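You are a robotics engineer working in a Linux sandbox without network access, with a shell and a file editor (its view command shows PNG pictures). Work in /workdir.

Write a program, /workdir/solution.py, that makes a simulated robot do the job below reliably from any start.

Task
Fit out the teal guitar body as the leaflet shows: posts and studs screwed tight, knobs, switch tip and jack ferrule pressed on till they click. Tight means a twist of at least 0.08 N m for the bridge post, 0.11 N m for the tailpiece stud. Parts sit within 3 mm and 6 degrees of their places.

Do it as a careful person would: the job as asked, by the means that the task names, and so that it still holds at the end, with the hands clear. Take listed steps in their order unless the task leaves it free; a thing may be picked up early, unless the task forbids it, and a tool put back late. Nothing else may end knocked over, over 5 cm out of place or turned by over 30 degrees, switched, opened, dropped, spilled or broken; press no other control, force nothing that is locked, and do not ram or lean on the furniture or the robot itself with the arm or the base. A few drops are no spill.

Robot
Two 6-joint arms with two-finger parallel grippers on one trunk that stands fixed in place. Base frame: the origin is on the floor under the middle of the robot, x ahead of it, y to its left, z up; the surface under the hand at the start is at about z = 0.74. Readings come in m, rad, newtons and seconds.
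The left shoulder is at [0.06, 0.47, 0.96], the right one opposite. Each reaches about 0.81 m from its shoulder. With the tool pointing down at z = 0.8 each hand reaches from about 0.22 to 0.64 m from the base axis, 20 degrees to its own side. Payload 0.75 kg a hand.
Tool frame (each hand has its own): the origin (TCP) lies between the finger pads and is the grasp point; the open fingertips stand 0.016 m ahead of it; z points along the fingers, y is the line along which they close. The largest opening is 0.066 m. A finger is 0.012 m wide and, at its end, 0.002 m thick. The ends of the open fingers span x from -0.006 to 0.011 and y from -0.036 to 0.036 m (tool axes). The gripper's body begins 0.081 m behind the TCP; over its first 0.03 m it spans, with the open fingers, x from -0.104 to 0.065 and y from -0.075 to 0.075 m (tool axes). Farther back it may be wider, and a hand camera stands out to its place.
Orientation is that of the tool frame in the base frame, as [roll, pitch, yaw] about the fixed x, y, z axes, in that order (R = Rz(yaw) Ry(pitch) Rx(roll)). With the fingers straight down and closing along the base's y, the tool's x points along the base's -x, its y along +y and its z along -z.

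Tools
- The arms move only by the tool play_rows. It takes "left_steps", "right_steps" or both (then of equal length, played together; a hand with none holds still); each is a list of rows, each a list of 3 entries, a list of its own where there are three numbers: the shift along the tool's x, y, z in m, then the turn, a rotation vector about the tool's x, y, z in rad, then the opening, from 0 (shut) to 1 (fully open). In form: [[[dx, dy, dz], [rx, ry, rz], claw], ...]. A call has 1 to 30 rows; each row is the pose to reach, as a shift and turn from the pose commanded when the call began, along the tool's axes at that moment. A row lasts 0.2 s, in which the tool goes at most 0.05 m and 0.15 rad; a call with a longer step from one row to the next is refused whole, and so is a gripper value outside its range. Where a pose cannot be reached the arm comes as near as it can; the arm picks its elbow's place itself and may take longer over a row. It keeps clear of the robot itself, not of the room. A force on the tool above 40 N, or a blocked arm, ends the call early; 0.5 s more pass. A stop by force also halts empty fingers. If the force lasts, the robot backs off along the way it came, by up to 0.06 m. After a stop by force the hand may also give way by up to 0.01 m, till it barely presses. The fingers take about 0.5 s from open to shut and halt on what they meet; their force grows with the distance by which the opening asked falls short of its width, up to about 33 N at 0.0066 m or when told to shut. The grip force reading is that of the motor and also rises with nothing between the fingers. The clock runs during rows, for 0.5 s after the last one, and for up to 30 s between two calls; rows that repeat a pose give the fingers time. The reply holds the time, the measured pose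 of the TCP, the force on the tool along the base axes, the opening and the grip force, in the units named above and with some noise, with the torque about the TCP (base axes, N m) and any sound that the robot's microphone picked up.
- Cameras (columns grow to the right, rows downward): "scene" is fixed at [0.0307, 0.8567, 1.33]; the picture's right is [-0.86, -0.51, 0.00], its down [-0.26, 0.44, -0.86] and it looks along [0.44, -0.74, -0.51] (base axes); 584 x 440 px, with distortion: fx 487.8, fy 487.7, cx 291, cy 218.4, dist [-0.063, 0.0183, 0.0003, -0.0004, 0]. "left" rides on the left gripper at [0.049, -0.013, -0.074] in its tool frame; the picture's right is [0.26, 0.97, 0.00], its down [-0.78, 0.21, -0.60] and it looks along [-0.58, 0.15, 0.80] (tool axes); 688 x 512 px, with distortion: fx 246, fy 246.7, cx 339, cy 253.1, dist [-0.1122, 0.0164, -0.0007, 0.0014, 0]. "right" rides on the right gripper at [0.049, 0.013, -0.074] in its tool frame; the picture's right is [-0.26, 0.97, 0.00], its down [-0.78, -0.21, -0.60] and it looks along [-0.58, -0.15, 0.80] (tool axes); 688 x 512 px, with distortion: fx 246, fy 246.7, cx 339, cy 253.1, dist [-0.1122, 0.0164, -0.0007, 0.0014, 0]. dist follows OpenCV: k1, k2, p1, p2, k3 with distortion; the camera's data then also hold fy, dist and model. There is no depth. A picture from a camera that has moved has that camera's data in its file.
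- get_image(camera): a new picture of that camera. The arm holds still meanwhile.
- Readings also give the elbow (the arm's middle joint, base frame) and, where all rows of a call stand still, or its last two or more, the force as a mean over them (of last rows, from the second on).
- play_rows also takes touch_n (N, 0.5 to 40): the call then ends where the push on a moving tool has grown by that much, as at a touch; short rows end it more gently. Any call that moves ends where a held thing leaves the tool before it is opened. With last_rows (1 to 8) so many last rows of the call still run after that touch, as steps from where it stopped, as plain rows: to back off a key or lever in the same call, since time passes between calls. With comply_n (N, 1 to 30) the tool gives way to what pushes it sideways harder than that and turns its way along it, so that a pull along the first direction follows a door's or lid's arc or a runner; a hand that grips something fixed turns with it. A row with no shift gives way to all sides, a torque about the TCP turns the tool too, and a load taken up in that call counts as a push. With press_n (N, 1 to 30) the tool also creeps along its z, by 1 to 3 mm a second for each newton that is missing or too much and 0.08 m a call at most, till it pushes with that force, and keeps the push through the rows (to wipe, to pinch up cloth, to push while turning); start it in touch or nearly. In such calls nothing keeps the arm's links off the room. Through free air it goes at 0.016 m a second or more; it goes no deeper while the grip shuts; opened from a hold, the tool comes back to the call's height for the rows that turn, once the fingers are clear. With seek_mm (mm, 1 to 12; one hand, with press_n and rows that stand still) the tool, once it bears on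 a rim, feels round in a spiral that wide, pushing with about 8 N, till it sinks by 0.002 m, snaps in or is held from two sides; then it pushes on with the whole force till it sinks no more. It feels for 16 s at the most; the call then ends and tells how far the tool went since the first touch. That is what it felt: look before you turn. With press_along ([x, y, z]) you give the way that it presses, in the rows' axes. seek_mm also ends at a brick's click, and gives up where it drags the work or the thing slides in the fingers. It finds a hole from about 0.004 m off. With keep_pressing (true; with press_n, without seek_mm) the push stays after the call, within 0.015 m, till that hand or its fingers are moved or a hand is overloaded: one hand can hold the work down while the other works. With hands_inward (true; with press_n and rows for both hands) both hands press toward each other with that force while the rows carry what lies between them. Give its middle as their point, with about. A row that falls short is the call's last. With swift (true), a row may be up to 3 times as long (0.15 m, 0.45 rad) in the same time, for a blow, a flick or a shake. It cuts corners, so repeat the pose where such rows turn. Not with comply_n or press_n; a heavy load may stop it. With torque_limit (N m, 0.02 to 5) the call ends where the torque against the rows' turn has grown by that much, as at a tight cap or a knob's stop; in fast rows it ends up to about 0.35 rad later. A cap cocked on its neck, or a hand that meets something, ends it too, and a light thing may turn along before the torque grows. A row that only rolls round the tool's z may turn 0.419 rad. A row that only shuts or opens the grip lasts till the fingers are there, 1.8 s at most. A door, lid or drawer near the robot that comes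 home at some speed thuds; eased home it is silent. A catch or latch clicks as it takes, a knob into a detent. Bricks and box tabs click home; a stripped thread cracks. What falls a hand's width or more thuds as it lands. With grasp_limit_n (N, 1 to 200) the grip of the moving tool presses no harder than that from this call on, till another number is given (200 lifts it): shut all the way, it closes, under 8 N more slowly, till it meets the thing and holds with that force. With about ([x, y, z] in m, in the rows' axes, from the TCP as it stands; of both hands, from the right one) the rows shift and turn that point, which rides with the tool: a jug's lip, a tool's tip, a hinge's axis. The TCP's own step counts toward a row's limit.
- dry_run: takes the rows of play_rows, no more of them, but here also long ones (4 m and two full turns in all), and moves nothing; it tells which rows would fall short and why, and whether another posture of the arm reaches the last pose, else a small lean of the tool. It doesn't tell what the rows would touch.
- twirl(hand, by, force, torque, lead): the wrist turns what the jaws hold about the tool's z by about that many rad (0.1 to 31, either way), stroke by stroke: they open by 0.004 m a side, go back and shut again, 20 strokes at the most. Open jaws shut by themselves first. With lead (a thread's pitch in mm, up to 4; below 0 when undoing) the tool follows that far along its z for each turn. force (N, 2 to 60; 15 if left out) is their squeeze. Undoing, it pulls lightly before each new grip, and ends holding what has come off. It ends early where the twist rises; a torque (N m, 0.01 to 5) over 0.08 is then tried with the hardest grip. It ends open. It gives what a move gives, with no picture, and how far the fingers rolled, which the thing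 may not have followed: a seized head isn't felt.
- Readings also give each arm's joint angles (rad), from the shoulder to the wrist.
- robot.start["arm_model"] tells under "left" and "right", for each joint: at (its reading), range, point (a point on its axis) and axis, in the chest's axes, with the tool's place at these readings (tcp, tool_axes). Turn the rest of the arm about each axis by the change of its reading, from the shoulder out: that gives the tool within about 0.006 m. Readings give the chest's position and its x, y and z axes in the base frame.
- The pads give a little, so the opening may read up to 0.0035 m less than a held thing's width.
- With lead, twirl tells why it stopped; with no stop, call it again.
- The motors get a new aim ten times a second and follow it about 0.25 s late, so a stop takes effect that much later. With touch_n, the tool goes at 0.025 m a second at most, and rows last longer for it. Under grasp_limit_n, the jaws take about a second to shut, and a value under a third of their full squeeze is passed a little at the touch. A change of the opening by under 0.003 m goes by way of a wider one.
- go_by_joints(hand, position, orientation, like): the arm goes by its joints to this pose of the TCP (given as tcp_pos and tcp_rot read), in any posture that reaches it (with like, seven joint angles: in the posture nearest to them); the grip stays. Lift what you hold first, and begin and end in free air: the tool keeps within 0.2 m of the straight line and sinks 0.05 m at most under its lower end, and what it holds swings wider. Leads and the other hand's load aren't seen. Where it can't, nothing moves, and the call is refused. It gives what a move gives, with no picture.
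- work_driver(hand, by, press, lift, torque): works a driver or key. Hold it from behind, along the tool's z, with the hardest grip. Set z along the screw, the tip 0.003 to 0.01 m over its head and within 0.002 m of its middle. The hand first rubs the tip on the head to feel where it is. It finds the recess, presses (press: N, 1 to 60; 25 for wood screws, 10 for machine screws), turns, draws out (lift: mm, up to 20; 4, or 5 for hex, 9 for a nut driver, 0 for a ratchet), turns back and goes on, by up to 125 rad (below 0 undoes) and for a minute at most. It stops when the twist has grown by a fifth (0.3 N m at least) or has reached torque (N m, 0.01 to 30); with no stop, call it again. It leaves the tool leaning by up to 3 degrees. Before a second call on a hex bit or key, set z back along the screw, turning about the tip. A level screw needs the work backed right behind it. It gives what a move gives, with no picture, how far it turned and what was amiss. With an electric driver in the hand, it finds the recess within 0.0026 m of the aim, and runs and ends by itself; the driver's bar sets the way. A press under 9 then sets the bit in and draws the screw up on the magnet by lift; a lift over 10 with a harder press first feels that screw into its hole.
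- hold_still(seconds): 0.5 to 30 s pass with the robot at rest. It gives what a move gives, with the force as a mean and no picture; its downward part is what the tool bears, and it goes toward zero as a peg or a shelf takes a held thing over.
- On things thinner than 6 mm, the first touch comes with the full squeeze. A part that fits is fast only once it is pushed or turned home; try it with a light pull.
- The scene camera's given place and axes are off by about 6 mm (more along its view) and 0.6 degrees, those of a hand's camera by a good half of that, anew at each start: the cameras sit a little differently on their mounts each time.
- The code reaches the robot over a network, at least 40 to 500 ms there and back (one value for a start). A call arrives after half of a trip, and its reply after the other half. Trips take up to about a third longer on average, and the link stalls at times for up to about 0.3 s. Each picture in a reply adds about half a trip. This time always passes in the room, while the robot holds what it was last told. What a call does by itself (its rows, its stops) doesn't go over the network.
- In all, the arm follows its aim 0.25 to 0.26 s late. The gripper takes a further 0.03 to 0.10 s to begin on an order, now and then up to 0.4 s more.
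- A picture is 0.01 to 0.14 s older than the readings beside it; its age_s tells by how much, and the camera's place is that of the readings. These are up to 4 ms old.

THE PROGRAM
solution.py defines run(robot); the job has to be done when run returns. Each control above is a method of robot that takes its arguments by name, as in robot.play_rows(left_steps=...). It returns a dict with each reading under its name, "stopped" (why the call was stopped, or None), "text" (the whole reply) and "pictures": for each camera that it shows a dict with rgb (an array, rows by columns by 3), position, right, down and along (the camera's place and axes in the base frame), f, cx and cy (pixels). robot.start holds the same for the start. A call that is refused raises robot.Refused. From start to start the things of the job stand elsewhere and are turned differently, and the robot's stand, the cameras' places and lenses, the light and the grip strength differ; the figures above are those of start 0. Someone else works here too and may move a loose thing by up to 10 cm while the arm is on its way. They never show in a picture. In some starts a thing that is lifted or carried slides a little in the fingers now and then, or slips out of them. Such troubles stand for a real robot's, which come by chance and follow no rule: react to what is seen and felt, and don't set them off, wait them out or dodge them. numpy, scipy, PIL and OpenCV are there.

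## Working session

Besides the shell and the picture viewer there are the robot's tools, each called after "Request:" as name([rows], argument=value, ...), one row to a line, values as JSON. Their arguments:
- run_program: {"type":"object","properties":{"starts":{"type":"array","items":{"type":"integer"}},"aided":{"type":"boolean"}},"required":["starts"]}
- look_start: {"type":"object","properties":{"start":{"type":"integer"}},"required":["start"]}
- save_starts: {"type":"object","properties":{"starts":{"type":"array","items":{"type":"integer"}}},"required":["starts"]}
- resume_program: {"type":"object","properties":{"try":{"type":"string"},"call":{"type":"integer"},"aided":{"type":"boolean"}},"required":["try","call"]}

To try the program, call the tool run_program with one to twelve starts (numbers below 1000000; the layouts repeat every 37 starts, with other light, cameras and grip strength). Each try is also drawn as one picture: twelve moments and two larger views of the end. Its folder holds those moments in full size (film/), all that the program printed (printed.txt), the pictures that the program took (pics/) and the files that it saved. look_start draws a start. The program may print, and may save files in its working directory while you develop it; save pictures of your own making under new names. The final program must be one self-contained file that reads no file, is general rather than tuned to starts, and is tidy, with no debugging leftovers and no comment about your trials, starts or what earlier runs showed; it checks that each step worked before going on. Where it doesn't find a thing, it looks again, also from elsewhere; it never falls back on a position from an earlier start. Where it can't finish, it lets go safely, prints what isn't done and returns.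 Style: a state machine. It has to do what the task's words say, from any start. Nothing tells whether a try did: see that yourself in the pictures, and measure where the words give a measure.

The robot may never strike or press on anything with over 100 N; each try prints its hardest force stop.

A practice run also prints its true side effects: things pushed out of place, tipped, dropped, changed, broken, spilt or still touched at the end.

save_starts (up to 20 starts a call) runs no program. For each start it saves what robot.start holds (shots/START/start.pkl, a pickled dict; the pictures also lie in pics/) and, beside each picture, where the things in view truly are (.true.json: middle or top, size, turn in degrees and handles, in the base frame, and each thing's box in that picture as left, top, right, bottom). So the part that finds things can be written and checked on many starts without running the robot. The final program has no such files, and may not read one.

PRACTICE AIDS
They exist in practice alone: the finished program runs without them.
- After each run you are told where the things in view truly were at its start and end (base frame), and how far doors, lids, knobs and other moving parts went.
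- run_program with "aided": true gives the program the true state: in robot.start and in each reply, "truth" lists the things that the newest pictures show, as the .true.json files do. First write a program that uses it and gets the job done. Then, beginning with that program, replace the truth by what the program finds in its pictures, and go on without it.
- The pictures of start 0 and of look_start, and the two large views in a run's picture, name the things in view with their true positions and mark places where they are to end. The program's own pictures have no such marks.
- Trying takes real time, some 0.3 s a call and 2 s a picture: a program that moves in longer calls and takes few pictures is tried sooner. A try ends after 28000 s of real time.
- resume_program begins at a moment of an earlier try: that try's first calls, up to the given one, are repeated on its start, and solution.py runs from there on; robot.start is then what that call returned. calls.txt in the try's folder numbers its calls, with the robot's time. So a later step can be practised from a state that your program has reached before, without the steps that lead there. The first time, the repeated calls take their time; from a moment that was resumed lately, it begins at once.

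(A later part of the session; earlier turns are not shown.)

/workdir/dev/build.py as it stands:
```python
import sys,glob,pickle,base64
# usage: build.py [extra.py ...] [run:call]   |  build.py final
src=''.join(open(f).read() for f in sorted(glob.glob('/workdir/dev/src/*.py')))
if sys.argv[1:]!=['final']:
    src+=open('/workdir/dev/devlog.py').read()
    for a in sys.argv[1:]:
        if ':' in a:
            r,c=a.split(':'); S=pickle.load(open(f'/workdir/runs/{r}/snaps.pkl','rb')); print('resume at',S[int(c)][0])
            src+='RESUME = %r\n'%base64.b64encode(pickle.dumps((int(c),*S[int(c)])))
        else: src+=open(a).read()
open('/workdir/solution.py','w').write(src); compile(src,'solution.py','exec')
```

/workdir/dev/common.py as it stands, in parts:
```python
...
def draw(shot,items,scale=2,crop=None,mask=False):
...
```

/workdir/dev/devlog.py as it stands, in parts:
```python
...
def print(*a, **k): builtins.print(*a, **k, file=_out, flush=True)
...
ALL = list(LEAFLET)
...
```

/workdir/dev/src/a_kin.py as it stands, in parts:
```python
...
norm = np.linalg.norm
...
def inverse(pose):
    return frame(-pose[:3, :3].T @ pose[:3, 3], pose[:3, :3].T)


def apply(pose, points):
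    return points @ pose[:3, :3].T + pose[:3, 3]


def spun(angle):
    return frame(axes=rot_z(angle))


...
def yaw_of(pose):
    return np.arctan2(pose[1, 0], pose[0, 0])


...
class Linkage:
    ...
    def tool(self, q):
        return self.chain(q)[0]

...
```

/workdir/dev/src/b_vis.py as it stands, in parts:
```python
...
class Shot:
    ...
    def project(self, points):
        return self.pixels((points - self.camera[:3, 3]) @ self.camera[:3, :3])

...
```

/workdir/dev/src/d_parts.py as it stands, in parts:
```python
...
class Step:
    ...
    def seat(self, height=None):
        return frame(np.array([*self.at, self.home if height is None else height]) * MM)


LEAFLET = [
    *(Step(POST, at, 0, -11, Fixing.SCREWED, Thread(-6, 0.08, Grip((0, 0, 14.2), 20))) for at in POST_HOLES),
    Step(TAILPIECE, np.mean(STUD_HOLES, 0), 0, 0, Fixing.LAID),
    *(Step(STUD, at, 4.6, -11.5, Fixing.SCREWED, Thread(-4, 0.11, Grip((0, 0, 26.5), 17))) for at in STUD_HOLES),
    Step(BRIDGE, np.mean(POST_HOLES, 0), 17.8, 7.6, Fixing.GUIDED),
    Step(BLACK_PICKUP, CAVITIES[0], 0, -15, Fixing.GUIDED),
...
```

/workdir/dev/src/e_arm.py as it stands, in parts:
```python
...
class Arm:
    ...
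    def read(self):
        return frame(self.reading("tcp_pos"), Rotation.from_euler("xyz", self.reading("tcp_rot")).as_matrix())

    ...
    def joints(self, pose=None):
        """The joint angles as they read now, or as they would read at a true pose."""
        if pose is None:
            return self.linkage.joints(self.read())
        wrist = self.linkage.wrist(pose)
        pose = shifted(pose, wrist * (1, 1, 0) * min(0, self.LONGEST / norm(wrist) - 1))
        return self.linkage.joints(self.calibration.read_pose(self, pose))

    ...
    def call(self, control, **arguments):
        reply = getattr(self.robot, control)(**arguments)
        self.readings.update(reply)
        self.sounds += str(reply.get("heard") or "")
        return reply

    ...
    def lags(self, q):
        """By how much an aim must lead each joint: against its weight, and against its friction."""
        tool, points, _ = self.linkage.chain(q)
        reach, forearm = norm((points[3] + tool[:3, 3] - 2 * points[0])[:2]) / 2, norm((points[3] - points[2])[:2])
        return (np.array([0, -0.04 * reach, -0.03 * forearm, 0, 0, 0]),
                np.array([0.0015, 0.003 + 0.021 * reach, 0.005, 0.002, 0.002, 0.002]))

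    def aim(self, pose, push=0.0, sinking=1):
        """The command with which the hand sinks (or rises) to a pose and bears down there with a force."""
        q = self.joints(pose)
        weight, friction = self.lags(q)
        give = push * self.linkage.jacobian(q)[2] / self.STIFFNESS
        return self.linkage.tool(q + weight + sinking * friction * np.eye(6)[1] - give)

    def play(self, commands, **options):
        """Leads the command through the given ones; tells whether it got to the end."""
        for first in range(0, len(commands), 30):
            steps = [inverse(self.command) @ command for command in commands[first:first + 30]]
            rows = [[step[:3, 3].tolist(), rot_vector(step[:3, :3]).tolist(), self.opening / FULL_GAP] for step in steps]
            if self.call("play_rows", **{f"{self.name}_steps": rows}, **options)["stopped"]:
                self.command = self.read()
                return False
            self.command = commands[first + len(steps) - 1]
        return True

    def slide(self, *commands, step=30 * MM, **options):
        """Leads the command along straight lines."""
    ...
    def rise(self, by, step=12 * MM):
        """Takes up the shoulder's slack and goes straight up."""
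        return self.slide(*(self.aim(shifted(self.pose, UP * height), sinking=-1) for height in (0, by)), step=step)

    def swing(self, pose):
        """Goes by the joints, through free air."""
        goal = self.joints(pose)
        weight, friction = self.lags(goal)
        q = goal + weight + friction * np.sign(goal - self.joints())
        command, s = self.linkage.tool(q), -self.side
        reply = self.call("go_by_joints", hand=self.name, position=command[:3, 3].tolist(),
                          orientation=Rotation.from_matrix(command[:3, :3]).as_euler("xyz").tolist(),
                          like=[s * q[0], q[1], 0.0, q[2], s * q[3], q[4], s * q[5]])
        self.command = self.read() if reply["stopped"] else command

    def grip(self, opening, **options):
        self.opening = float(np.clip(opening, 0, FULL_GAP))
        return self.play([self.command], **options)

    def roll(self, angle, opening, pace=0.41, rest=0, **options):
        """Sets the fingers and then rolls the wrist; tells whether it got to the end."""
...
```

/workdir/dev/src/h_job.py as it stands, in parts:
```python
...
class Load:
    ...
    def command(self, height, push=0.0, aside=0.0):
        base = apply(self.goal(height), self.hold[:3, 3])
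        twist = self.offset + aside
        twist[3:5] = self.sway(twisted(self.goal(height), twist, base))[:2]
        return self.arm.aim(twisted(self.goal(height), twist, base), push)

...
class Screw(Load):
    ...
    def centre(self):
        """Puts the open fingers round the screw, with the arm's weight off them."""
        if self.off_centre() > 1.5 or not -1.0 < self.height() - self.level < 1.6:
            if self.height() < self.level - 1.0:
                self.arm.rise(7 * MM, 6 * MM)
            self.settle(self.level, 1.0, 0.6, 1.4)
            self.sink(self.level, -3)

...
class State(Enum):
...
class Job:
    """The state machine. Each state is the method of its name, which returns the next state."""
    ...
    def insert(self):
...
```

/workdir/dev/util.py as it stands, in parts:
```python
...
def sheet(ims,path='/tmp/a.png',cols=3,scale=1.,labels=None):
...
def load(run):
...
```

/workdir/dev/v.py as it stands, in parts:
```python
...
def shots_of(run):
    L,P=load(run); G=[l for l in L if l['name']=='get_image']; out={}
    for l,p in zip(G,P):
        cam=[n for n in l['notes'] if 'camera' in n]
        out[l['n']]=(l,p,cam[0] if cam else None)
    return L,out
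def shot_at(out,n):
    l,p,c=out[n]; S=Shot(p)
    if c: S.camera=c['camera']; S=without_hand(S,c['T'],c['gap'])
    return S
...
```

```bash
cd /workdir/dev && python3 - <<'E'
import re
p='src/e_arm.py'; s=open(p).read()
s=s.replace('''["stopped"]:
                self.command = self.read()
                return False
            self.command = commands''','''["stopped"]:
                self.jump(self.aim(self.pose, sinking=0))
                return False
            self.command = commands''')
old=s[s.index('    def swing(self, pose):'):s.index('    def grip(self')]
new='''    def jump(self, command):
        """Sets the command outright. Rows only ever add to it, and after a stop it is not known exactly."""
        q, s = self.linkage.joints(command), -self.side
        reply = self.call("go_by_joints", hand=self.name, position=command[:3, 3].tolist(),
                          orientation=Rotation.from_matrix(command[:3, :3]).as_euler("xyz").tolist(),
                          like=[s * q[0], q[1], 0.0, q[2], s * q[3], q[4], s * q[5]])
        self.command = self.aim(self.pose, sinking=0) if reply["stopped"] else command

    def swing(self, pose):
        """Goes by the joints, through free air."""
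        goal = self.joints(pose)
        weight, friction = self.lags(goal)
        self.jump(self.linkage.tool(goal + weight + friction * np.sign(goal - self.joints())))

'''
s=s.replace(old,new)
s=s.replace('''        self.command = self.read()
        self.slide(start @ spun(self.joints()[5] - before))
''','''        self.jump(start @ spun(self.joints()[5] - before))
''')
open(p,'w').write(s)
E
cat > y4.py <<'E'
def tighten(self):
    s = self.load; a = s.arm; k = ALL.index(self.step)
    s.centre()
    if k in (0, 3):
        for _ in range(3): a.roll(.03, s.opening, rest=3)
        for d in [.015] * 6 + [.03] * 6 + [.06] * 3: a.roll(d, 0, rest=3, grasp_limit_n=20)
        for d in [.03] * 5 + [.06] * 3: a.roll(d, 0, rest=3, grasp_limit_n=200)
        for d in [-.015] * 8 + [-.05] * 4: a.roll(d, 0, rest=3, grasp_limit_n=200)
    else:
        for T in (.1, .15, .2, .25):
            a.roll(.5, 0, .02, grasp_limit_n=25, torque_limit=T); a.roll(-.05, s.opening, grasp_limit_n=200)
        for d in [-.012] * 6: a.roll(d, 0, rest=3, grasp_limit_n=200)
    a.grip(s.opening, grasp_limit_n=200); a.rise(.03); self.part.fast = True; self.part.pose = self.bench.body @ self.step.seat()
    return State.NEXT_STEP
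Job.tighten = tighten
_rd = Job.run_down
def run_down(self):
    self.load.count = getattr(self.load, 'count', 0) + self.load.span
    return State.TIGHTEN if self.load.count > 50 else _rd(self)
Job.run_down = run_down
LEAFLET[:] = ALL[:6]
E
python3 build.py y4.py 015_start5:123; sed -n 120,126p ../runs/015_start5/calls.txt | cut -c1-150
```

```text
resume at NEXT_STEP
120 173.3 s play_rows
121 175.0 s play_rows
122 176.0 s play_rows
123 176.0 s get_image
124 183.1 s play_rows
125 183.2 s get_image
126 184.8 s play_rows
```

Request:
resume_program(try="015_start5", call=123, aided=true)

```text
start 5: the program ran to its end; ended at 945 s after 390 calls; force stops 0; side effects: none; picture: runs/016_start5/film.png
truly, at the start (base frame, m): neck pickup middle [0.337, -0.193, 0.752], turned -91.0 degrees; pickup ring middle [0.578, -0.443, 0.744], turned -137.0 degrees; bridge pickup middle [0.723, -0.279, 0.752], turned 140.0 degrees; pickup ring middle [0.449, -0.194, 0.744], turned 93.0 degrees; guitar bridge middle [0.342, -0.297, 0.746], turned -12.0 degrees; tailpiece middle [0.325, -0.401, 0.746], turned 65.0 degrees; white pickguard middle [0.589, 0.431, 0.758], turned -91.0 degrees; switch washer middle [0.515, 0.488, 0.757], turned -91.0 degrees; bridge post middle [0.467, -0.301, 0.754], turned -109.0 degrees; tailpiece stud middle [0.492, -0.237, 0.755], turned 17.0 degrees; bridge post middle [0.286, -0.339, 0.754], turned 117.0 degrees; tailpiece stud middle [0.392, -0.311, 0.755], turned 44.0 degrees; volume knob middle [0.267, 0.166, 0.747], turned -99.0 degrees; volume knob middle [0.298, 0.401, 0.747], turned -133.0 degrees; tone knob middle [0.409, 0.565, 0.747], turned -150.0 degrees; tone knob middle [0.433, 0.517, 0.747],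 turned -12.0 degrees
truly, at the end (base frame, m): neck pickup middle [0.337, -0.193, 0.752], turned -91.0 degrees; pickup ring middle [0.578, -0.443, 0.744], turned -137.0 degrees; bridge pickup middle [0.723, -0.279, 0.752], turned 140.0 degrees; pickup ring middle [0.449, -0.194, 0.744], turned 93.0 degrees; guitar bridge middle [0.461, 0.131, 0.798], turned 91.0 degrees; tailpiece middle [0.461, 0.179, 0.79], turned -90.0 degrees; white pickguard middle [0.589, 0.431, 0.758], turned -91.0 degrees; switch washer middle [0.515, 0.488, 0.757], turned -91.0 degrees; bridge post middle [0.499, 0.131, 0.788], turned -62.0 degrees; tailpiece stud middle [0.502, 0.179, 0.788], turned 105.0 degrees; bridge post middle [0.425, 0.13, 0.788], turned 161.0 degrees; tailpiece stud middle [0.42, 0.178, 0.788], turned 109.0 degrees; volume knob middle [0.267, 0.166, 0.747], turned -99.0 degrees; volume knob middle [0.298, 0.401, 0.747], turned -133.0 degrees; tone knob middle [0.409, 0.565, 0.747], turned -150.0 degrees; tone knob middle [0.433, 0.517, 0.747], turned -12.0 degrees
calls 513 pics 27 sim 945 wall 643 cpu 13 left []
```

```bash
cd /workdir/dev && grep -v "sink\|RUN_DOWN" ../runs/016_start5/out.txt | sed -E 's/  */ /g; s/\[ /[/g; s/ \]/]/g; s/(True|False) \[[^]]*\] tip/\1/; s/ tilt 0//; s/play_rows: stopped in //; s/the torque grew by the amount asked//; s/True//' | head -135 | cut -c1-130
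```

```text
STEP 0 bridge post #123 t176
 REACH_SCREW #123 t176
 travel#124 [-0. 0.4 -2.2] gap 28.3
 cal#125 [0.4 0.1 -0.2]
 settled#128 
 roll#130 5.40  [-0.4 -0. -1.1] lvl -6.0 gap 19.0 lag 6.2 T -0.01 Fz 3 yaw -12 foot 777
 roll#131 -5.39  [-0.6 0.6 -0.2] lvl -7.1 gap 28.1 lag -6.0 T 0.00 Fz 0 yaw -12 foot 777
 roll#132 5.40  [-1.4 0.5 -1.4] lvl -7.1 gap 18.7 lag 7.5 T 0.01 Fz 1 yaw 39 foot 776
 roll#133 -5.38  [-1.2 0.4 -1.] lvl -8.1 gap 27.6 lag -9.8 T -0.01 Fz 0 yaw 39 foot 776
 roll#134 5.40  [-1.5 0.7 -1.7] lvl -8.1 gap 18.7 lag 8.7 T -0.01 Fz 0 yaw 94 foot 775
 roll#135 -5.38  [-2. 0.8 -0.4] lvl -9.2 gap 27.6 lag -7.1 T -0.04 Fz 0 yaw 94 foot 775
 settled#139 
 roll#141 5.40  [-1. 0.7 -0.8] lvl -9.2 gap 18.7 lag 4.9 T 0.01 Fz 1 yaw 154 foot 774
 roll#142 -5.39  [0.4 -0.2 1.8] lvl -10.3 gap 27.6 lag -5.7 T 0.04 Fz 1 yaw 153 foot 774
 settled#143 
 !#145 row 12 (left hand): ;M
 roll#146 5.40 False [-0.6 0.1 -1.] lvl -10.3 gap 18.7 lag -7.5 T -0.05 Fz 2 yaw -55 foot 773
 roll#147 -3.99  [-0. -0.3 1.4] lvl -11.0 gap 27.8 lag -6.3 T 0.01 Fz 0 yaw -55 foot 773
 TIGHTEN #147 t243
 roll#148 0.03  [0.4 0.2 1.3] lvl -11.0 gap 27.8 lag 5.7 T 0.02 Fz 0 yaw -55 foot 773
 roll#149 0.03  [0.6 -0.8 1.] lvl -11.0 gap 27.8 lag -1.3 T 0.01 Fz 0 yaw -55 foot 773
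 roll#150 0.03  [0.6 -0.7 0.9] lvl -11.0 gap 27.8 lag 1.7 T -0.02 Fz 0 yaw -55 foot 773
 roll#151 0.01  [0.1 -1.1 0.9] lvl -11.0 gap 18.5 lag 1.7 T 0.02 Fz 0 yaw -56 foot 773
 roll#152 0.01  [0.1 -1. 0.9] lvl -11.0 gap 18.5 lag 4.7 T 0.06 Fz 0 yaw -56 foot 773
 roll#153 0.01  [0.1 -1. 0.9] lvl -11.0 gap 18.5 lag 10.7 T 0.12 Fz 2 yaw -56 foot 773
 roll#154 0.01  [0.1 -1. 0.9] lvl -11.0 gap 18.5 lag 6.7 T 0.06 Fz 0 yaw -56 foot 773
 roll#155 0.01  [0.1 -1. 0.9] lvl -11.0 gap 18.5 lag 10.7 T 0.09 Fz 0 yaw -56 foot 773
 roll#156 0.01  [0.1 -0.9 0.9] lvl -11.0 gap 18.5 lag 8.7 T 0.12 Fz 0 yaw -56 foot 773
 roll#157 0.03  [0.1 -1. 0.9] lvl -11.0 gap 18.5 lag 15.7 T 0.10 Fz 0 yaw -56 foot 773
 roll#158 0.03  [0. -1.1 0.9] lvl -11.0 gap 18.5 lag 14.7 T 0.10 Fz 0 yaw -56 foot 773
 roll#159 0.03  [-0. -1.1 0.8] lvl -11.0 gap 18.5 lag 14.8 T 0.14 Fz 2 yaw -56 foot 773
 roll#160 0.03  [0.1 -1.2 0.8] lvl -11.0 gap 18.5 lag 18.7 T 0.18 Fz 4 yaw -57 foot 773
 roll#161 0.03  [0. -1.4 0.8] lvl -11.0 gap 18.5 lag 18.7 T 0.13 Fz 1 yaw -58 foot 773
 roll#162 0.03  [-0.1 -1.4 0.8] lvl -11.0 gap 18.5 lag 15.7 T 0.11 Fz 1 yaw -60 foot 773
 roll#163 0.06  [-0.2 -1.3 0.8] lvl -11.0 gap 18.5 lag 17.8 T 0.15 Fz 1 yaw -63 foot 773
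 roll#164 0.06  [-0.3 -2. 0.6] lvl -11.0 gap 18.2 lag 16.7 T 0.11 Fz 0 yaw -63 foot 773
 roll#165 0.06  [-0.3 -2.6 0.7] lvl -11.0 gap 18.5 lag 15.7 T 0.13 Fz 0 yaw -63 foot 773
 roll#166 0.03  [-0.4 -2.9 0.7] lvl -11.0 gap 18.0 lag 4.7 T 0.03 Fz 0 yaw -63 foot 773
 roll#167 0.03  [-0.8 -3.2 0.8] lvl -11.0 gap 18.0 lag 2.7 T 0.03 Fz 0 yaw -63 foot 773
 roll#168 0.03  [-1. -3.4 0.8] lvl -11.0 gap 17.8 lag 1.7 T 0.08 Fz 1 yaw -63 foot 773
 roll#169 0.03  [-1.2 -3.6 0.8] lvl -11.0 gap 17.8 lag 3.7 T 0.08 Fz 0 yaw -63 foot 773
 roll#170 0.03  [-1.2 -3.9 0.8] lvl -11.0 gap 17.5 lag 8.7 T 0.09 Fz 0 yaw -63 foot 773
 roll#171 0.06  [-1.5 -4.3 0.8] lvl -11.0 gap 17.5 lag 14.7 T 0.19 Fz 1 yaw -63 foot 773
 roll#172 0.06  [-1.8 -4.9 0.6] lvl -11.0 gap 17.5 lag 15.7 T 0.19 Fz 0 yaw -63 foot 773
 !#173 row 4 (left hand): the held thing left the tool;M
 roll#174 0.06 False [-6.5 -9.2 0.2] lvl -11.0 gap 0.0 lag -10.7 T 0.01 Fz 0 yaw -63 foot 773
 roll#175 -0.01  [-6.5 -9.1 0.2] lvl -11.0 gap 0.0 lag -19.7 T -0.03 Fz 2 yaw -63 foot 773
 roll#176 -0.01  [-6.4 -9.1 0.2] lvl -11.0 gap 0.0 lag -20.7 T 0.00 Fz 1 yaw -63 foot 773
 roll#177 -0.01  [-6.5 -9.1 0.3] lvl -11.0 gap 0.0 lag -15.7 T 0.04 Fz 0 yaw -63 foot 773
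 roll#178 -0.01  [-6.4 -9.1 0.3] lvl -11.0 gap 0.0 lag -23.7 T -0.02 Fz 2 yaw -63 foot 773
 roll#179 -0.01  [-6.4 -9.1 0.3] lvl -11.0 gap 0.0 lag -19.7 T 0.04 Fz 0 yaw -63 foot 773
 roll#180 -0.01  [-6.3 -9.3 -0.1] lvl -11.0 gap 0.0 lag -17.7 T -0.01 Fz 2 yaw -63 foot 773
 roll#181 -0.01  [-6.3 -9.4 0.] lvl -11.0 gap 0.0 lag -21.7 T 0.00 Fz -1 yaw -63 foot 773
 roll#182 -0.01  [-6.4 -9.2 0.1] lvl -11.0 gap 0.0 lag -17.7 T 0.02 Fz -1 yaw -63 foot 773
 roll#183 -0.05  [-6.4 -9.2 0.3] lvl -11.0 gap 0.0 lag -24.7 T 0.05 Fz -1 yaw -63 foot 773
 roll#184 -0.05  [-6.3 -9.2 0.3] lvl -11.0 gap 0.0 lag -23.7 T -0.03 Fz 1 yaw -63 foot 773
 roll#185 -0.05  [-6.3 -9.3 0.4] lvl -11.0 gap 0.0 lag -18.7 T -0.01 Fz 0 yaw -63 foot 773
 roll#186 -0.05  [-6.3 -9.2 0.5] lvl -11.0 gap 0.0 lag -22.7 T 0.01 Fz 0 yaw -63 foot 773
STEP 1 bridge post #188 t308
 REACH_SCREW #188 t308
 travel#189 [-0.6 1.4 -3.1] gap 28.1
 cal#190 [0.9 -1.5 -0.2]
 settled#193 
 roll#195 5.40  [0.1 1.2 -2.] lvl -6.0 gap 18.7 lag 11.3 T 0.01 Fz 0 yaw -150 foot 777
 roll#196 -5.39  [-0.9 1.2 -0.5] lvl -7.1 gap 27.6 lag -5.4 T 0.01 Fz 0 yaw -151 foot 777
 settled#200 
 roll#202 5.40  [0.4 1.1 -1.] lvl -7.1 gap 18.7 lag 10.7 T 0.06 Fz 0 yaw -91 foot 776
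 roll#203 -5.40  [0.6 0.5 0.6] lvl -8.1 gap 27.6 lag -1.0 T 0.04 Fz 0 yaw -91 foot 776
 roll#204 5.40  [1.3 1.1 -0.7] lvl -8.1 gap 18.7 lag 10.6 T 0.04 Fz 0 yaw -28 foot 775
 roll#205 -5.39  [0.8 0.6 0.5] lvl -9.2 gap 27.6 lag -5.8 T 0.05 Fz 0 yaw -29 foot 775
 roll#206 5.40  [0.9 0.9 -0.4] lvl -9.2 gap 18.7 lag 9.8 T 0.06 Fz 0 yaw 30 foot 774
 roll#207 -5.39  [1.5 0. 0.8] lvl -10.3 gap 27.6 lag -4.8 T -0.02 Fz 0 yaw 30 foot 774
 !#208 row 13 (left hand): ;M
 roll#209 5.40 False [2.8 6.1 0.7] lvl -10.3 gap 17.8 lag 11.0 T -0.02 Fz 0 yaw 171 foot 773
 roll#210 -4.15  [0.5 0.9 1.3] lvl -11.0 gap 27.6 lag -4.9 T 0.03 Fz 0 yaw 171 foot 773
 TIGHTEN #210 t366
 !#211 row 12 (left hand): ;M
 roll#212 0.50 False [-0.1 0.4 1.3] lvl -11.0 gap 18.5 lag -3.8 T -0.03 Fz 0 yaw 163 foot 773
 roll#213 -0.05  [0. 0.5 1.] lvl -11.0 gap 27.6 lag -6.8 T -0.01 Fz 0 yaw 163 foot 773
 !#214 row 26 (left hand): ;M
 roll#215 0.50 False [-0.7 -0. 1.1] lvl -11.0 gap 18.2 lag -8.7 T -0.06 Fz 0 yaw 158 foot 773
 roll#216 -0.05  [-0.4 0.1 1.1] lvl -11.0 gap 28.3 lag 0.3 T 0.07 Fz -1 yaw 158 foot 773
 roll#217 0.50  [-1.9 -1.6 1.1] lvl -11.0 gap 18.2 lag 20.2 T 0.16 Fz 0 yaw 158 foot 773
 roll#218 -0.05  [-0.6 0. 1.3] lvl -11.0 gap 28.3 lag -4.8 T 0.02 Fz 0 yaw 158 foot 773
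 roll#219 0.50  [-4. -1.1 0.9] lvl -11.0 gap 18.2 lag 11.0 T 0.14 Fz 4 yaw 158 foot 773
 roll#220 -0.05  [-1.6 -0.9 1.3] lvl -11.0 gap 28.3 lag -5.9 T -0.03 Fz 0 yaw 158 foot 773
 roll#221 -0.01  [-1.7 -0.5 1.8] lvl -11.0 gap 18.2 lag -13.9 T -0.09 Fz 2 yaw 158 foot 773
 roll#222 -0.01  [-1.9 -0.6 2.] lvl -11.0 gap 18.2 lag -25.0 T -0.22 Fz 2 yaw 158 foot 773
 roll#223 -0.01  [-1.8 -0.6 1.9] lvl -11.0 gap 18.5 lag -18.9 T -0.11 Fz 2 yaw 159 foot 773
 roll#224 -0.01  [-1.8 -0.7 2.] lvl -11.0 gap 18.5 lag -28.9 T -0.18 Fz 0 yaw 159 foot 773
 roll#225 -0.01  [-1.8 -0.7 1.9] lvl -11.0 gap 18.5 lag -21.9 T -0.20 Fz 3 yaw 160 foot 773
 roll#226 -0.01  [-1.7 -0.7 1.9] lvl -11.0 gap 18.5 lag -18.0 T -0.12 Fz 4 yaw 161 foot 773
STEP 2 tailpiece #228 t420
 PLAN #228 t420
 plan right cost 4.3 gcost 0.0 lean 4 seats 1 [-0. -0.2 2.8] places 31
 APPROACH #230 t424
 travel#231 [-1.8 -0.8 -1.4] gap 41.5
 fit#232 0.77 [-0.2 -0.3 -2.9 -0.7 -0.3 -0.7]
 TAKE #232 t427
 settled#235 
 gap 17.5 33.3
 CARRY #236 t432
 dest 6 [302.7 8. 740.] lean 4 cost 0.1 + 4.1 stretch 0.546
 travel#237 [0.3 -1.4 -0.2] gap 17.5
 cal#238 [0.3 0.3 -1.]
 fit#238 0.56 [0.1 -0. -0.8 4.1 0.4 -0.]
 inspect  [-0.2 -0.4 -0.2 0. -0.4 -0.7]
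 SET_DOWN #238 t438
 PLAN #244 t445
 plan left cost 0.1 gcost 0.0 lean 0 seats 1 [0. 0. 2.5] places 31
 APPROACH #246 t449
 travel#247 [-2.3 1.4 -3.4] gap 42.5
 cal#248 [-0.3 -0.7 -0.3]
 fit#248 0.73 [0.6 -1.9 -0.4 -0.3 -0.5 -0.9]
 TAKE #248 t453
 settled#252 
 gap 17.5 33.7
 CARRY #253 t458
 dest 0 [465. 173.5 784.9] lean 1 cost 0.1 + 0.0 stretch 0.505
 travel#254 [-1.6 -0.2 -1.5] gap 17.5
 cal#255 [0. -0.8 -0.6]
 fit#255 0.62 [0.1 0.7 -0.6 3.5 -1.2 0.4]
 inspect  [-0.1 1.3 0.5 -3.6 -1.5 -0.2]
 dest 0 [465. 173.5 784.9] lean 4 cost 0.1 + 0.0 stretch 0.502
 travel#256 [-1.9 0.4 -1.8] gap 17.5
 cal#257 [0.2 -0.7 0.1]
 fit#257 0.62 [-0. 0. 0.2 0.3 0.1 0.]
 inspect  [0. -0. -0. -0. 0. 0.]
 INSERT #257 t465
 VERIFY #263 t472
 cal#265 [0.1 -0.2 -0.]
 fit#265 0.66 [0.5 -0.1 -2.2 -0.6 -1.9 -0.8]
 VERDICT 0.66 [0.5 -0.1 -2.2 -0.6 -1.9 -0.8]
STEP 3 tailpiece stud #265 t473
 PLAN #265 t473
```

```bash
cd /workdir/dev && cat > r.sh <<'E'
#!/bin/bash
# r.sh run from to [grep -v pattern] : compact out.txt without sinks
grep -v "${4:-sink\|RUN_DOWN}" /workdir/runs/$1/out.txt | sed -E 's/  */ /g; s/\[ /[/g; s/ \]/]/g; s/(True|False) \[[^]]*\] tip/\1/; s/ tilt 0//; s/play_rows: stopped in //; s/the torque grew by the amount asked//; s/True//' | sed -n "$2,$3p" | cut -c1-150
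E
chmod +x r.sh; ./r.sh 016_start5 1 400 'sink\|RUN_DOWN\|travel\|cal#\|settled\|TAKE\|CARRY\|APPROACH\|PLAN\|^    gap' | sed -n '/STEP 3/,$p'
```

```text
STEP 3 tailpiece stud #265 t473
 plan right cost 4.3 gcost 0.0 lean 4 seats 1 [0.2 0. 20.3] places 11
 fit#269 0.79 [0.4 0.2 -0.6 0.1 -0.1 -0.]
 dest 1 [383.1 0. 785.] lean 4 cost 0.0 + 4.2 stretch 0.562
 fit#280 0.87 [0.5 0.6 0.1 1.5 -1.4 -0.]
 inspect  [-0.2 -0.1 0. -0. -0. 0.1]
 SET_DOWN #280 t494
 plan left cost 0.2 gcost 0.0 lean 0 seats 1 [0. 0. 20.] places 11
 fit#290 0.82 [-0.6 -0.3 -0.3 -0.2 0. -0.]
 dest 0 [506.2 174.3 773.5] lean 0 cost 0.1 + 0.0 stretch 0.540
 fit#304 0.78 [0.1 -0.3 -0.8 -1.1 0.9 -0.]
 inspect  [-0.3 0.2 0. 0. -0. 0.1]
 INSERT #304 t528
 stir[4.6 1.9 1.1 1.] [-1.5 -0.6 -0.2 0.1] F [2 -2 1]
 stir[-0.2 -4.3 1.1 2.5] [0.1 0.2 -4. 0.3] F [-8 4 7]
 VERIFY #311 t538
 fit#313 0.81 [0.7 0.1 1.4 0.7 -3. -0.]
 VERDICT 0.81 [0.7 0.1 1.4 0.7 -3. -0.]
STEP 4 tailpiece stud #313 t539
 plan right cost 4.2 gcost 0.0 lean 4 seats 1 [0.2 0. 20.3] places 11
 fit#317 0.83 [-0.5 -0.4 -0.4 -0. -0.2 -0.]
 dest 1 [383.1 0. 785.] lean 3 cost 0.0 + 4.2 stretch 0.564
 fit#323 0.93 [0.3 0.7 0.3 2.1 -1. 0.]
 inspect  [-0.1 0. 0. -0.1 -0. 0.2]
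 SET_DOWN #323 t554
 plan left cost 0.2 gcost 0.0 lean 4 seats 1 [0.2 0. 20.3] places 11
 fit#333 0.84 [-0.4 -0.3 -0.4 -0.1 0. 0.]
 dest 0 [424.1 174.4 773.5] lean 4 cost 0.0 + 0.0 stretch 0.462
 fit#339 0.87 [0.5 -0.4 0.7 -1.7 -2. 0.]
 inspect  [-0.4 0.2 -0.7 -0.2 -2.6 0.]
 dest 0 [424.1 174.4 773.5] lean 1 cost 0.1 + 0.0 stretch 0.471
 fit#341 0.91 [-0.1 0.3 0. 0.8 0.4 -0.]
 inspect  [0. -0.1 -0. -0. 0. -0.]
 INSERT #341 t579
 stir[4.6 1.9 1.1 1.] [-0.3 0.7 0.1 -0.2] F [0 1 1]
 stir[0.1 -4.3 1.1 2.5] [-0. -0.2 -3.5 -0.3] F [-4 2 8]
 stir[-3.5 -4.3 1.1 2.5] [-0. -0.2 -3.6 -0.3] F [-2 0 9]
 VERIFY #349 t591
 fit#351 0.63 [0.6 -0.7 1.3 -0.7 -1.5 0.]
 VERDICT 0.63 [0.6 -0.7 1.3 -0.7 -1.5 0.]
STEP 3 tailpiece stud #351 t592
 REACH_SCREW #351 t592
 roll#363 5.40  [-1.1 0.6 -1.6] lvl -4.0 gap 15.8 lag 2.9 T 0.00 Fz 1 yaw 160 foot 779
 roll#364 -5.39  [0.4 -0.2 -0.5] lvl -5.1 gap 24.7 lag -9.2 T 0.00 Fz 0 yaw 160 foot 779
 roll#365 5.40  [0.1 0.5 -1.5] lvl -5.1 gap 15.8 lag 9.4 T 0.06 Fz 0 yaw -147 foot 778
 roll#366 -5.38  [-0.7 0.7 -0.2] lvl -6.1 gap 25.0 lag -8.8 T -0.03 Fz -1 yaw -147 foot 778
 roll#367 5.40  [-0.7 0.9 -1.1] lvl -6.1 gap 16.1 lag 3.6 T -0.01 Fz 0 yaw -94 foot 777
 roll#368 -5.39  [-0.9 1.3 0.2] lvl -7.2 gap 25.0 lag -6.8 T -0.04 Fz 0 yaw -94 foot 777
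 roll#371 5.40  [0.6 0.7 -1.4] lvl -7.2 gap 15.8 lag 9.7 T 0.04 Fz 0 yaw -45 foot 776
 roll#372 -5.38  [-0.8 1.5 -1.1] lvl -8.3 gap 24.7 lag -10.7 T -0.04 Fz 0 yaw -45 foot 776
 roll#377 5.40  [0.1 0.9 -0.2] lvl -8.3 gap 15.8 lag 8.9 T 0.07 Fz 0 yaw 9 foot 775
 roll#378 -5.39  [0.4 -0.5 1.] lvl -9.4 gap 24.7 lag -10.1 T -0.04 Fz 1 yaw 9 foot 775
 roll#379 5.40  [0.8 0.9 -0.4] lvl -9.4 gap 15.8 lag 9.5 T 0.05 Fz 0 yaw 72 foot 774
 roll#380 -5.38  [-0.8 0.2 0.7] lvl -10.4 gap 24.7 lag -6.8 T 0.00 Fz 0 yaw 71 foot 774
 roll#381 5.40  [-0.6 0.7 0.] lvl -10.4 gap 15.8 lag 8.7 T 0.05 Fz 0 yaw 127 foot 773
 roll#382 -5.39  [-0.7 0.7 0.6] lvl -11.5 gap 24.7 lag -9.1 T -0.03 Fz 0 yaw 127 foot 773
 !#383 row 11 (left hand): ;M
 roll#384 5.40 False [-1.4 0.9 0.8] lvl -11.5 gap 15.8 lag -0.5 T 0.00 Fz 0 yaw 100 foot 773
 roll#385 -2.82  [-1. 0.2 0.8] lvl -11.5 gap 24.7 lag -10.7 T 0.00 Fz 0 yaw 100 foot 773
 TIGHTEN #385 t689
 roll#386 0.03  [-0.8 0.5 0.8] lvl -11.5 gap 24.7 lag 8.3 T 0.03 Fz 0 yaw 100 foot 773
 roll#387 0.03  [-0.3 0.2 0.8] lvl -11.5 gap 24.7 lag 3.3 T -0.05 Fz 0 yaw 100 foot 773
 roll#388 0.03  [-1.1 0.5 0.9] lvl -11.5 gap 24.7 lag 4.4 T -0.03 Fz 0 yaw 100 foot 773
 roll#389 0.01  [-0.6 0.2 0.6] lvl -11.5 gap 15.6 lag 10.3 T 0.02 Fz 0 yaw 100 foot 773
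 roll#390 0.01  [-0.6 0.3 0.6] lvl -11.5 gap 15.6 lag 9.3 T 0.12 Fz -1 yaw 99 foot 773
 roll#391 0.01  [-0.6 0.3 0.6] lvl -11.5 gap 15.6 lag 12.3 T 0.16 Fz 0 yaw 99 foot 773
 roll#392 0.01  [-0.6 0.3 0.6] lvl -11.5 gap 15.6 lag 13.4 T 0.12 Fz 0 yaw 99 foot 773
 roll#393 0.01  [-0.7 0.3 0.6] lvl -11.5 gap 15.6 lag 11.4 T 0.05 Fz 0 yaw 99 foot 773
 roll#394 0.01  [-0.5 0.3 0.4] lvl -11.5 gap 15.6 lag 10.4 T 0.08 Fz 1 yaw 98 foot 773
 roll#395 0.03  [-0.6 0.2 0.5] lvl -11.5 gap 15.6 lag 22.4 T 0.15 Fz 0 yaw 98 foot 773
 roll#396 0.03  [-0.5 0.1 0.5] lvl -11.5 gap 15.6 lag 19.4 T 0.21 Fz 0 yaw 98 foot 773
 roll#397 0.03  [-0.5 -0. 0.4] lvl -11.5 gap 15.6 lag 18.4 T 0.15 Fz 2 yaw 97 foot 773
 roll#398 0.03  [-0.6 -0. 0.5] lvl -11.5 gap 15.4 lag 18.4 T 0.18 Fz 0 yaw 97 foot 773
 roll#399 0.03  [-0.7 0.1 0.5] lvl -11.5 gap 15.6 lag 22.4 T 0.16 Fz 1 yaw 96 foot 773
 roll#400 0.03  [-0.7 0.1 0.5] lvl -11.5 gap 15.6 lag 12.4 T 0.13 Fz 0 yaw 96 foot 773
 roll#401 0.06  [-0.7 0.2 0.5] lvl -11.5 gap 15.6 lag 18.4 T 0.16 Fz 0 yaw 96 foot 773
 roll#402 0.06  [-0.8 0.3 0.6] lvl -11.5 gap 15.6 lag 8.4 T 0.05 Fz 0 yaw 96 foot 773
 roll#403 0.06  [-0.7 -0.1 0.5] lvl -11.5 gap 15.6 lag 12.4 T 0.13 Fz 1 yaw 96 foot 773
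 roll#404 0.03  [-0.8 0.1 0.4] lvl -11.5 gap 15.4 lag 19.4 T 0.13 Fz 0 yaw 95 foot 773
 roll#405 0.03  [-0.7 0.2 0.4] lvl -11.5 gap 15.4 lag 23.4 T 0.14 Fz 1 yaw 95 foot 773
 roll#406 0.03  [-0.8 0.4 0.4] lvl -11.5 gap 15.1 lag 15.4 T 0.18 Fz 1 yaw 95 foot 773
 roll#407 0.03  [-0.7 0.5 0.4] lvl -11.5 gap 15.4 lag 10.4 T 0.04 Fz 4 yaw 95 foot 773
 roll#408 0.03  [-0.8 0.6 0.5] lvl -11.5 gap 15.4 lag 17.4 T 0.07 Fz 0 yaw 95 foot 773
 roll#409 0.06  [-0.7 1. 0.7] lvl -11.5 gap 15.1 lag 21.4 T 0.14 Fz 0 yaw 95 foot 773
 roll#410 0.06  [-0.6 1.3 0.8] lvl -11.5 gap 15.4 lag 24.4 T 0.19 Fz 0 yaw 94 foot 773
 roll#411 0.06  [-0.5 1. 0.6] lvl -11.5 gap 15.4 lag 31.3 T 0.23 Fz 1 yaw 93 foot 773
 roll#412 -0.01  [-0.5 1. 0.7] lvl -11.5 gap 15.4 lag 13.3 T 0.06 Fz 0 yaw 93 foot 773
 roll#413 -0.01  [-0.5 1. 0.7] lvl -11.5 gap 15.4 lag -1.7 T 0.01 Fz 0 yaw 93 foot 773
 roll#414 -0.01  [-0.6 1. 0.7] lvl -11.5 gap 15.4 lag -9.7 T -0.15 Fz 0 yaw 93 foot 773
 roll#415 -0.01  [-0.6 1. 0.7] lvl -11.5 gap 15.4 lag -14.6 T -0.08 Fz 0 yaw 94 foot 773
 roll#416 -0.01  [-0.6 0.9 0.7] lvl -11.5 gap 15.4 lag -8.7 T -0.07 Fz 0 yaw 94 foot 773
 roll#417 -0.01  [-0.6 0.9 0.7] lvl -11.5 gap 15.4 lag -14.6 T -0.09 Fz 0 yaw 94 foot 773
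 roll#418 -0.01  [-0.6 0.9 0.7] lvl -11.5 gap 15.4 lag -12.6 T -0.11 Fz 0 yaw 94 foot 773
 roll#419 -0.01  [-0.6 0.8 0.7] lvl -11.5 gap 15.4 lag -11.6 T -0.11 Fz 0 yaw 95 foot 773
 roll#420 -0.05  [-0.7 0.7 0.7] lvl -11.5 gap 15.1 lag -21.6 T -0.19 Fz 0 yaw 95 foot 773
 roll#421 -0.05  [-0.6 0.6 0.7] lvl -11.5 gap 15.1 lag -16.6 T -0.15 Fz 0 yaw 98 foot 773
 roll#422 -0.05  [-0.6 0.7 0.7] lvl -11.5 gap 15.1 lag -4.6 T -0.06 Fz 0 yaw 102 foot 773
 roll#423 -0.05  [-0.6 0.7 0.7] lvl -11.5 gap 15.1 lag -1.6 T -0.03 Fz 0 yaw 105 foot 773
STEP 4 tailpiece stud #425 t752
 REACH_SCREW #425 t752
 roll#432 5.40  [0.3 0. -1.4] lvl -4.0 gap 15.8 lag 7.1 T -0.02 Fz 0 yaw -174 foot 779
 roll#433 -5.39  [-0.6 -0.4 -0.8] lvl -5.1 gap 24.7 lag -4.3 T 0.03 Fz 0 yaw -174 foot 779
 roll#434 5.40  [-0.4 0.3 -1.4] lvl -5.1 gap 15.8 lag 6.2 T -0.03 Fz 0 yaw -118 foot 778
 roll#435 -5.39  [-0.8 -0.1 -0.5] lvl -6.1 gap 24.7 lag -7.2 T 0.00 Fz 0 yaw -118 foot 778
 roll#436 5.40  [-0.6 0.4 -1.] lvl -6.1 gap 15.6 lag 6.2 T -0.02 Fz 0 yaw -63 foot 777
 roll#437 -5.39  [-1.2 0.3 0.1] lvl -7.2 gap 24.7 lag -6.3 T 0.04 Fz 0 yaw -63 foot 777
 roll#440 5.40  [-0.7 0.2 -1.5] lvl -7.2 gap 16.1 lag 12.5 T 0.01 Fz 0 yaw -10 foot 776
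 roll#441 -5.38  [-0.2 -0.4 -0.4] lvl -8.3 gap 25.0 lag -7.8 T 0.02 Fz 1 yaw -10 foot 776
 roll#442 5.40  [-0.5 0.5 -1.] lvl -8.3 gap 15.6 lag 2.7 T -0.04 Fz 0 yaw 40 foot 775
 roll#443 -5.39  [-1. 0.5 0.] lvl -9.4 gap 24.7 lag -8.1 T -0.01 Fz 1 yaw 40 foot 775
 roll#444 5.40  [-1.2 0.4 -0.6] lvl -9.4 gap 15.8 lag 6.3 T 0.05 Fz 0 yaw 93 foot 774
 roll#445 -5.39  [-1.3 0.2 0.3] lvl -10.4 gap 24.7 lag -8.4 T -0.02 Fz 0 yaw 93 foot 774
 roll#450 5.40  [-0.3 0.4 -1.1] lvl -10.4 gap 15.8 lag 8.9 T 0.03 Fz 0 yaw 148 foot 773
 roll#451 -5.39  [-0.2 0.2 0.] lvl -11.5 gap 25.0 lag -10.8 T -0.04 Fz -1 yaw 147 foot 773
 !#452 row 6 (left hand): ;M
 roll#453 5.40 False [0.7 1.1 0.2] lvl -11.5 gap 15.8 lag -5.7 T -0.08 Fz 0 yaw 112 foot 773
 roll#454 -1.48  [0.8 0.3 0.2] lvl -11.5 gap 24.7 lag -3.2 T -0.03 Fz 0 yaw 112 foot 773
 TIGHTEN #454 t838
 !#455 row 27 (left hand): ;M
 roll#456 0.50 False [-0.4 -1.1 0.2] lvl -11.5 gap 15.6 lag -3.8 T -0.06 Fz 0 yaw 109 foot 773
 roll#457 -0.05  [0.9 -0. 0.1] lvl -11.5 gap 25.4 lag 1.2 T 0.02 Fz 0 yaw 109 foot 773
 !#458 row 11 (left hand): ;M
 roll#459 0.50 False [-0.5 -0.5 0.] lvl -11.5 gap 15.4 lag 3.0 T -0.02 Fz 0 yaw 108 foot 773
 roll#460 -0.05  [0.5 -0.4 -0.1] lvl -11.5 gap 25.2 lag -8.0 T -0.08 Fz 0 yaw 108 foot 773
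 roll#461 0.50  [-0.8 -1. -0.2] lvl -11.5 gap 15.6 lag 12.0 T 0.09 Fz 0 yaw 107 foot 773
 roll#462 -0.05  [0.1 -0.6 -0.2] lvl -11.5 gap 25.4 lag -5.0 T 0.03 Fz 0 yaw 107 foot 773
 roll#463 0.50  [0.2 0.4 -0.4] lvl -11.5 gap 15.4 lag 9.8 T 0.02 Fz 0 yaw 106 foot 773
 roll#464 -0.05  [0.7 0.5 -0.4] lvl -11.5 gap 25.2 lag -1.1 T -0.05 Fz 0 yaw 106 foot 773
 roll#465 -0.01  [0.5 0.7 -0.4] lvl -11.5 gap 15.1 lag -12.1 T -0.07 Fz 1 yaw 106 foot 773
 roll#466 -0.01  [0.5 0.7 -0.4] lvl -11.5 gap 15.1 lag -16.1 T -0.15 Fz 0 yaw 106 foot 773
 roll#467 -0.01  [0.5 0.7 -0.4] lvl -11.5 gap 15.1 lag -20.1 T -0.16 Fz 0 yaw 107 foot 773
 roll#468 -0.01  [0.4 0.6 -0.4] lvl -11.5 gap 15.1 lag -21.1 T -0.16 Fz 0 yaw 107 foot 773
 roll#469 -0.01  [0.4 0.6 -0.4] lvl -11.5 gap 15.1 lag -23.1 T -0.17 Fz 0 yaw 108 foot 773
 roll#470 -0.01  [0.4 0.6 -0.4] lvl -11.5 gap 15.1 lag -23.1 T -0.16 Fz 0 yaw 108 foot 773
STEP 5 bridge #472 t887
 plan right cost 4.3 gcost 0.0 lean 0 seats 1 [0. 0. 2.5] places 31
 fit#476 0.76 [-0.2 0. -1.3 0. -0.2 -0.1]
 dest 8 [311. 16. 740.] lean 0 cost 0.1 + 4.1 stretch 0.548
 fit#484 0.69 [0.2 0.2 0.6 1.6 -1.3 0.1]
 inspect  [-1.9 -0.3 -0.2 0. -0.4 0.1]
 SET_DOWN #484 t905
 plan left cost 0.1 gcost 0.0 lean 0 seats 1 [0. 0. 2.5] places 31
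 fit#494 0.71 [-0.2 -1.3 -0.7 -0.2 -0.1 -0.2]
 dest 0 [465. 126.7 792.6] lean 1 cost 0.1 + 0.0 stretch 0.535
 fit#500 0.72 [0.2 1.1 -0.3 6.6 -0.7 -0.2]
 inspect  [-0.5 1.5 0.2 -6.6 -0.9 -0.2]
 dest 0 [465. 126.7 792.6] lean 7 cost 0.2 + 0.0 stretch 0.522
 fit#502 0.76 [-0.2 -0. 0.5 -0.1 0.4 0.]
 inspect  [0.1 -0.1 -0.2 0. 0.1 0.1]
 INSERT #502 t931
 stir[17.8 15.1 1.1 1.] [0. 0.7 13.1 0.1] F [3 -2 2]
 stir[13.1 8.1 1.1 2.5] [-0.4 0.8 6.6 0.3] F [1 0 4]
 VERIFY #509 t941
 fit#511 0.71 [-0.3 0.3 -1.8 1.2 -0.1 0.]
 VERDICT 0.71 [-0.3 0.3 -1.8 1.2 -0.1 0.]
 WITHDRAW #511 t942
calls 513 pics 27 sim 945 wall 643 cpu 13 left []
```

```bash
cd /workdir/dev && cat common.py util.py | head -90; ls ../runs ../shots 2>/dev/null | head -70; grep -h "^    gap" ../runs/01[2-5]*/out.txt | awk '{print $3}' | sort -n | uniq -c | awk '{printf "%s:%s ",$2,$1}'
```

```text
import glob
from util import *
for f in sorted(glob.glob('/workdir/dev/src/*.py')): exec(compile(open(f).read(),f,'exec'))
np.set_printoptions(linewidth=200,suppress=True,precision=2)
def read_pose(r,h): return frame(r[h+'_tcp_pos'],Rotation.from_euler('xyz',r[h+'_tcp_rot']).as_matrix())
def draw(shot,items,scale=2,crop=None,mask=False):
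    im=shot.rgb.copy()
    if mask: im[shot.free==0]=im[shot.free==0]//2+np.array([60,0,0],np.uint8)
    x0,y0=0,0
    if crop is not None:
        x0,y0,x1,y1=[int(v) for v in crop]; im=np.pad(im,((400,400),(400,400),(0,0)))[y0+400:y1+400,x0+400:x1+400]
    im=np.ascontiguousarray(cv2.resize(im,None,fx=scale,fy=scale,interpolation=cv2.INTER_CUBIC))
    for k,(shape,pose) in enumerate(items):
        for u,v in visible_edges(shot,shape,pose)[1]:
            cv2.circle(im,(int(round(((u-x0+.5)*scale-.5)*16)),int(round(((v-y0+.5)*scale-.5)*16))),10 if scale>1.5 else 4,[(255,0,0),(0,255,0),(255,0,255),(0,0,255)][k%4],-1,cv2.LINE_AA,4)
    return im
def blank_fingers(S,T,g): S.free=without_hand(S,T,g).free
import numpy as np, cv2, pickle, json
def K(p): return np.array([[p['f'],0,p['cx']],[0,p.get('fy',p['f']),p['cy']],[0,0,1.]])
def Rc(p): return np.stack([p['right'],p['down'],p['along']],1).astype(float)
def ray(p,uv):
    n=cv2.undistortPointsIter(np.array(uv,float).reshape(-1,1,2),K(p),np.array(p['dist'],float),None,None,(3,50,1e-9)).reshape(-1,2)
    return np.c_[n,np.ones(len(n))]@Rc(p).T
def onz(p,uv,z):
    d=ray(p,uv); c=np.array(p['position']); return c+d*((z-c[2])/d[:,2])[:,None]
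def sheet(ims,path='/tmp/a.png',cols=3,scale=1.,labels=None):
    out=[]
    for i,im in enumerate(ims):
        im=np.ascontiguousarray(cv2.resize(im,None,fx=scale,fy=scale,interpolation=cv2.INTER_CUBIC if scale>=1 else cv2.INTER_AREA))
        if im.ndim==2: im=cv2.cvtColor(im,cv2.COLOR_GRAY2RGB)
        if labels is not None:
            cv2.putText(im,str(labels[i]),(3,14),0,0.5,(0,0,0),3); cv2.putText(im,str(labels[i]),(3,14),0,0.5,(255,255,0),1)
        out.append(im)
    H=max(o.shape[0] for o in out); W=max(o.shape[1] for o in out)
    out=[np.pad(o,((0,H-o.shape[0]),(0,W-o.shape[1]),(0,0))) for o in out]
    while len(out)%cols: out.append(np.zeros_like(out[0]))
    cv2.imwrite(path,np.vstack([np.hstack(out[i:i+cols]) for i in range(0,len(out),cols)])[:,:,::-1])
import glob, os
def load(run):
    d=glob.glob('/workdir/runs/'+run)[0]
    L=pickle.load(open(d+'/log.pkl','rb'))
    fs=sorted((f for f in glob.glob(d+'/pics/*.png') if not os.path.basename(f).startswith('000_')),key=lambda f:int(os.path.basename(f).split('_')[0]))
    G=[l for l in L if l['name']=='get_image']; P=[]
    assert len(G)==len(fs),(len(G),len(fs))
    for l,f in zip(G,fs):
        P.append(dict(list(l['reply']['pictures'].values())[0],rgb=np.ascontiguousarray(cv2.imread(f)[:,:,::-1]),hand=l['args']['camera'],before=l['before'],tag=l['tag'],truth=l['reply'].get('truth'),file=f))
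    return L,P
../runs:
002_start1
003_start0
004_start0
005_start0
006_start0
006_start1
007_start0
007_start1
008_start1
008_start2
008_start3
008_start5
008_start6
008_start8
009_start1
009_start3
009_start5
010_start1
011_start1
011_start5
012_start2
012_start5
013_start1
013_start2
013_start3
013_start5
013_start8
014_start1
014_start3
014_start5
014_start8
015_start3
015_start5
016_start5

../shots:
0
1
10
11
2
3
4
5
6
7
8
9
2.0:1 2.7:1 4.4:1 6.6:1 6.8:1 7.2:1 9.2:2 9.3:1 9.4:2 9.5:3 9.6:5 9.7:5 9.8:3 9.9:4 10.0:6 10.1:2 10.2:1 10.9:1 12.0:1 13.6:1 14.0:1 23.5:1 24.1:1 24.2:1 25.7:1 30.4:1 30.8:2 30.9:5 31.0:4 31.1:1 31.2:1 31.3:2 31.4:1 32.4:1 32.5:2 32.6:1 32.7:3 32.8:4 32.9:1 33.0:8 33.1:8 33.2:6 33.3:2 33.4:3 33.5:1 33.7:1 
```

```bash
cd /workdir/dev && cat > /tmp/tp.py <<'E'
import sys; sys.path.insert(0,'/workdir/dev')
from v import *
ims=[];lab=[]
for run in ('016_start5','015_start5'):
    L,out=shots_of(run)
    for n,(l,p,c) in out.items():
        if not c: continue
        T=[x[1] for x in c['parts'] if x[0]=='tailpiece']
        if not T: continue
        S=shot_at(out,n); T=T[0]; e=apply(inverse(T),S.camera[:3,3]); u,v=S.project(T[:3,3])
        ang=np.degrees(np.arctan2(e[0],e[2]))
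        if abs(ang)>14 and norm(e)<.26 and 60<u<630 and 50<v<400:
            ims.append(draw(S,[],2.2,(u-70,v-70,u+70,v+70))); lab.append('%d %d yaw%d'%(n,ang,np.degrees(yaw_of(T))))
print(lab); sheet(ims[:12],cols=4,labels=lab)
E
python3 /tmp/tp.py
```

```text
Traceback (most recent call last):
  File "/tmp/tp.py", line 5, in <module>
    L,out=shots_of(run)
          ~~~~~~~~^^^^^
  File "/workdir/dev/v.py", line 6, in shots_of
    L,P=load(run); G=[l for l in L if l['name']=='get_image']; out={}
        ~~~~^^^^^
  File "/workdir/dev/util.py", line 27, in load
    assert len(G)==len(fs),(len(G),len(fs))
           ^^^^^^^^^^^^^^^
AssertionError: (27, 28)
```

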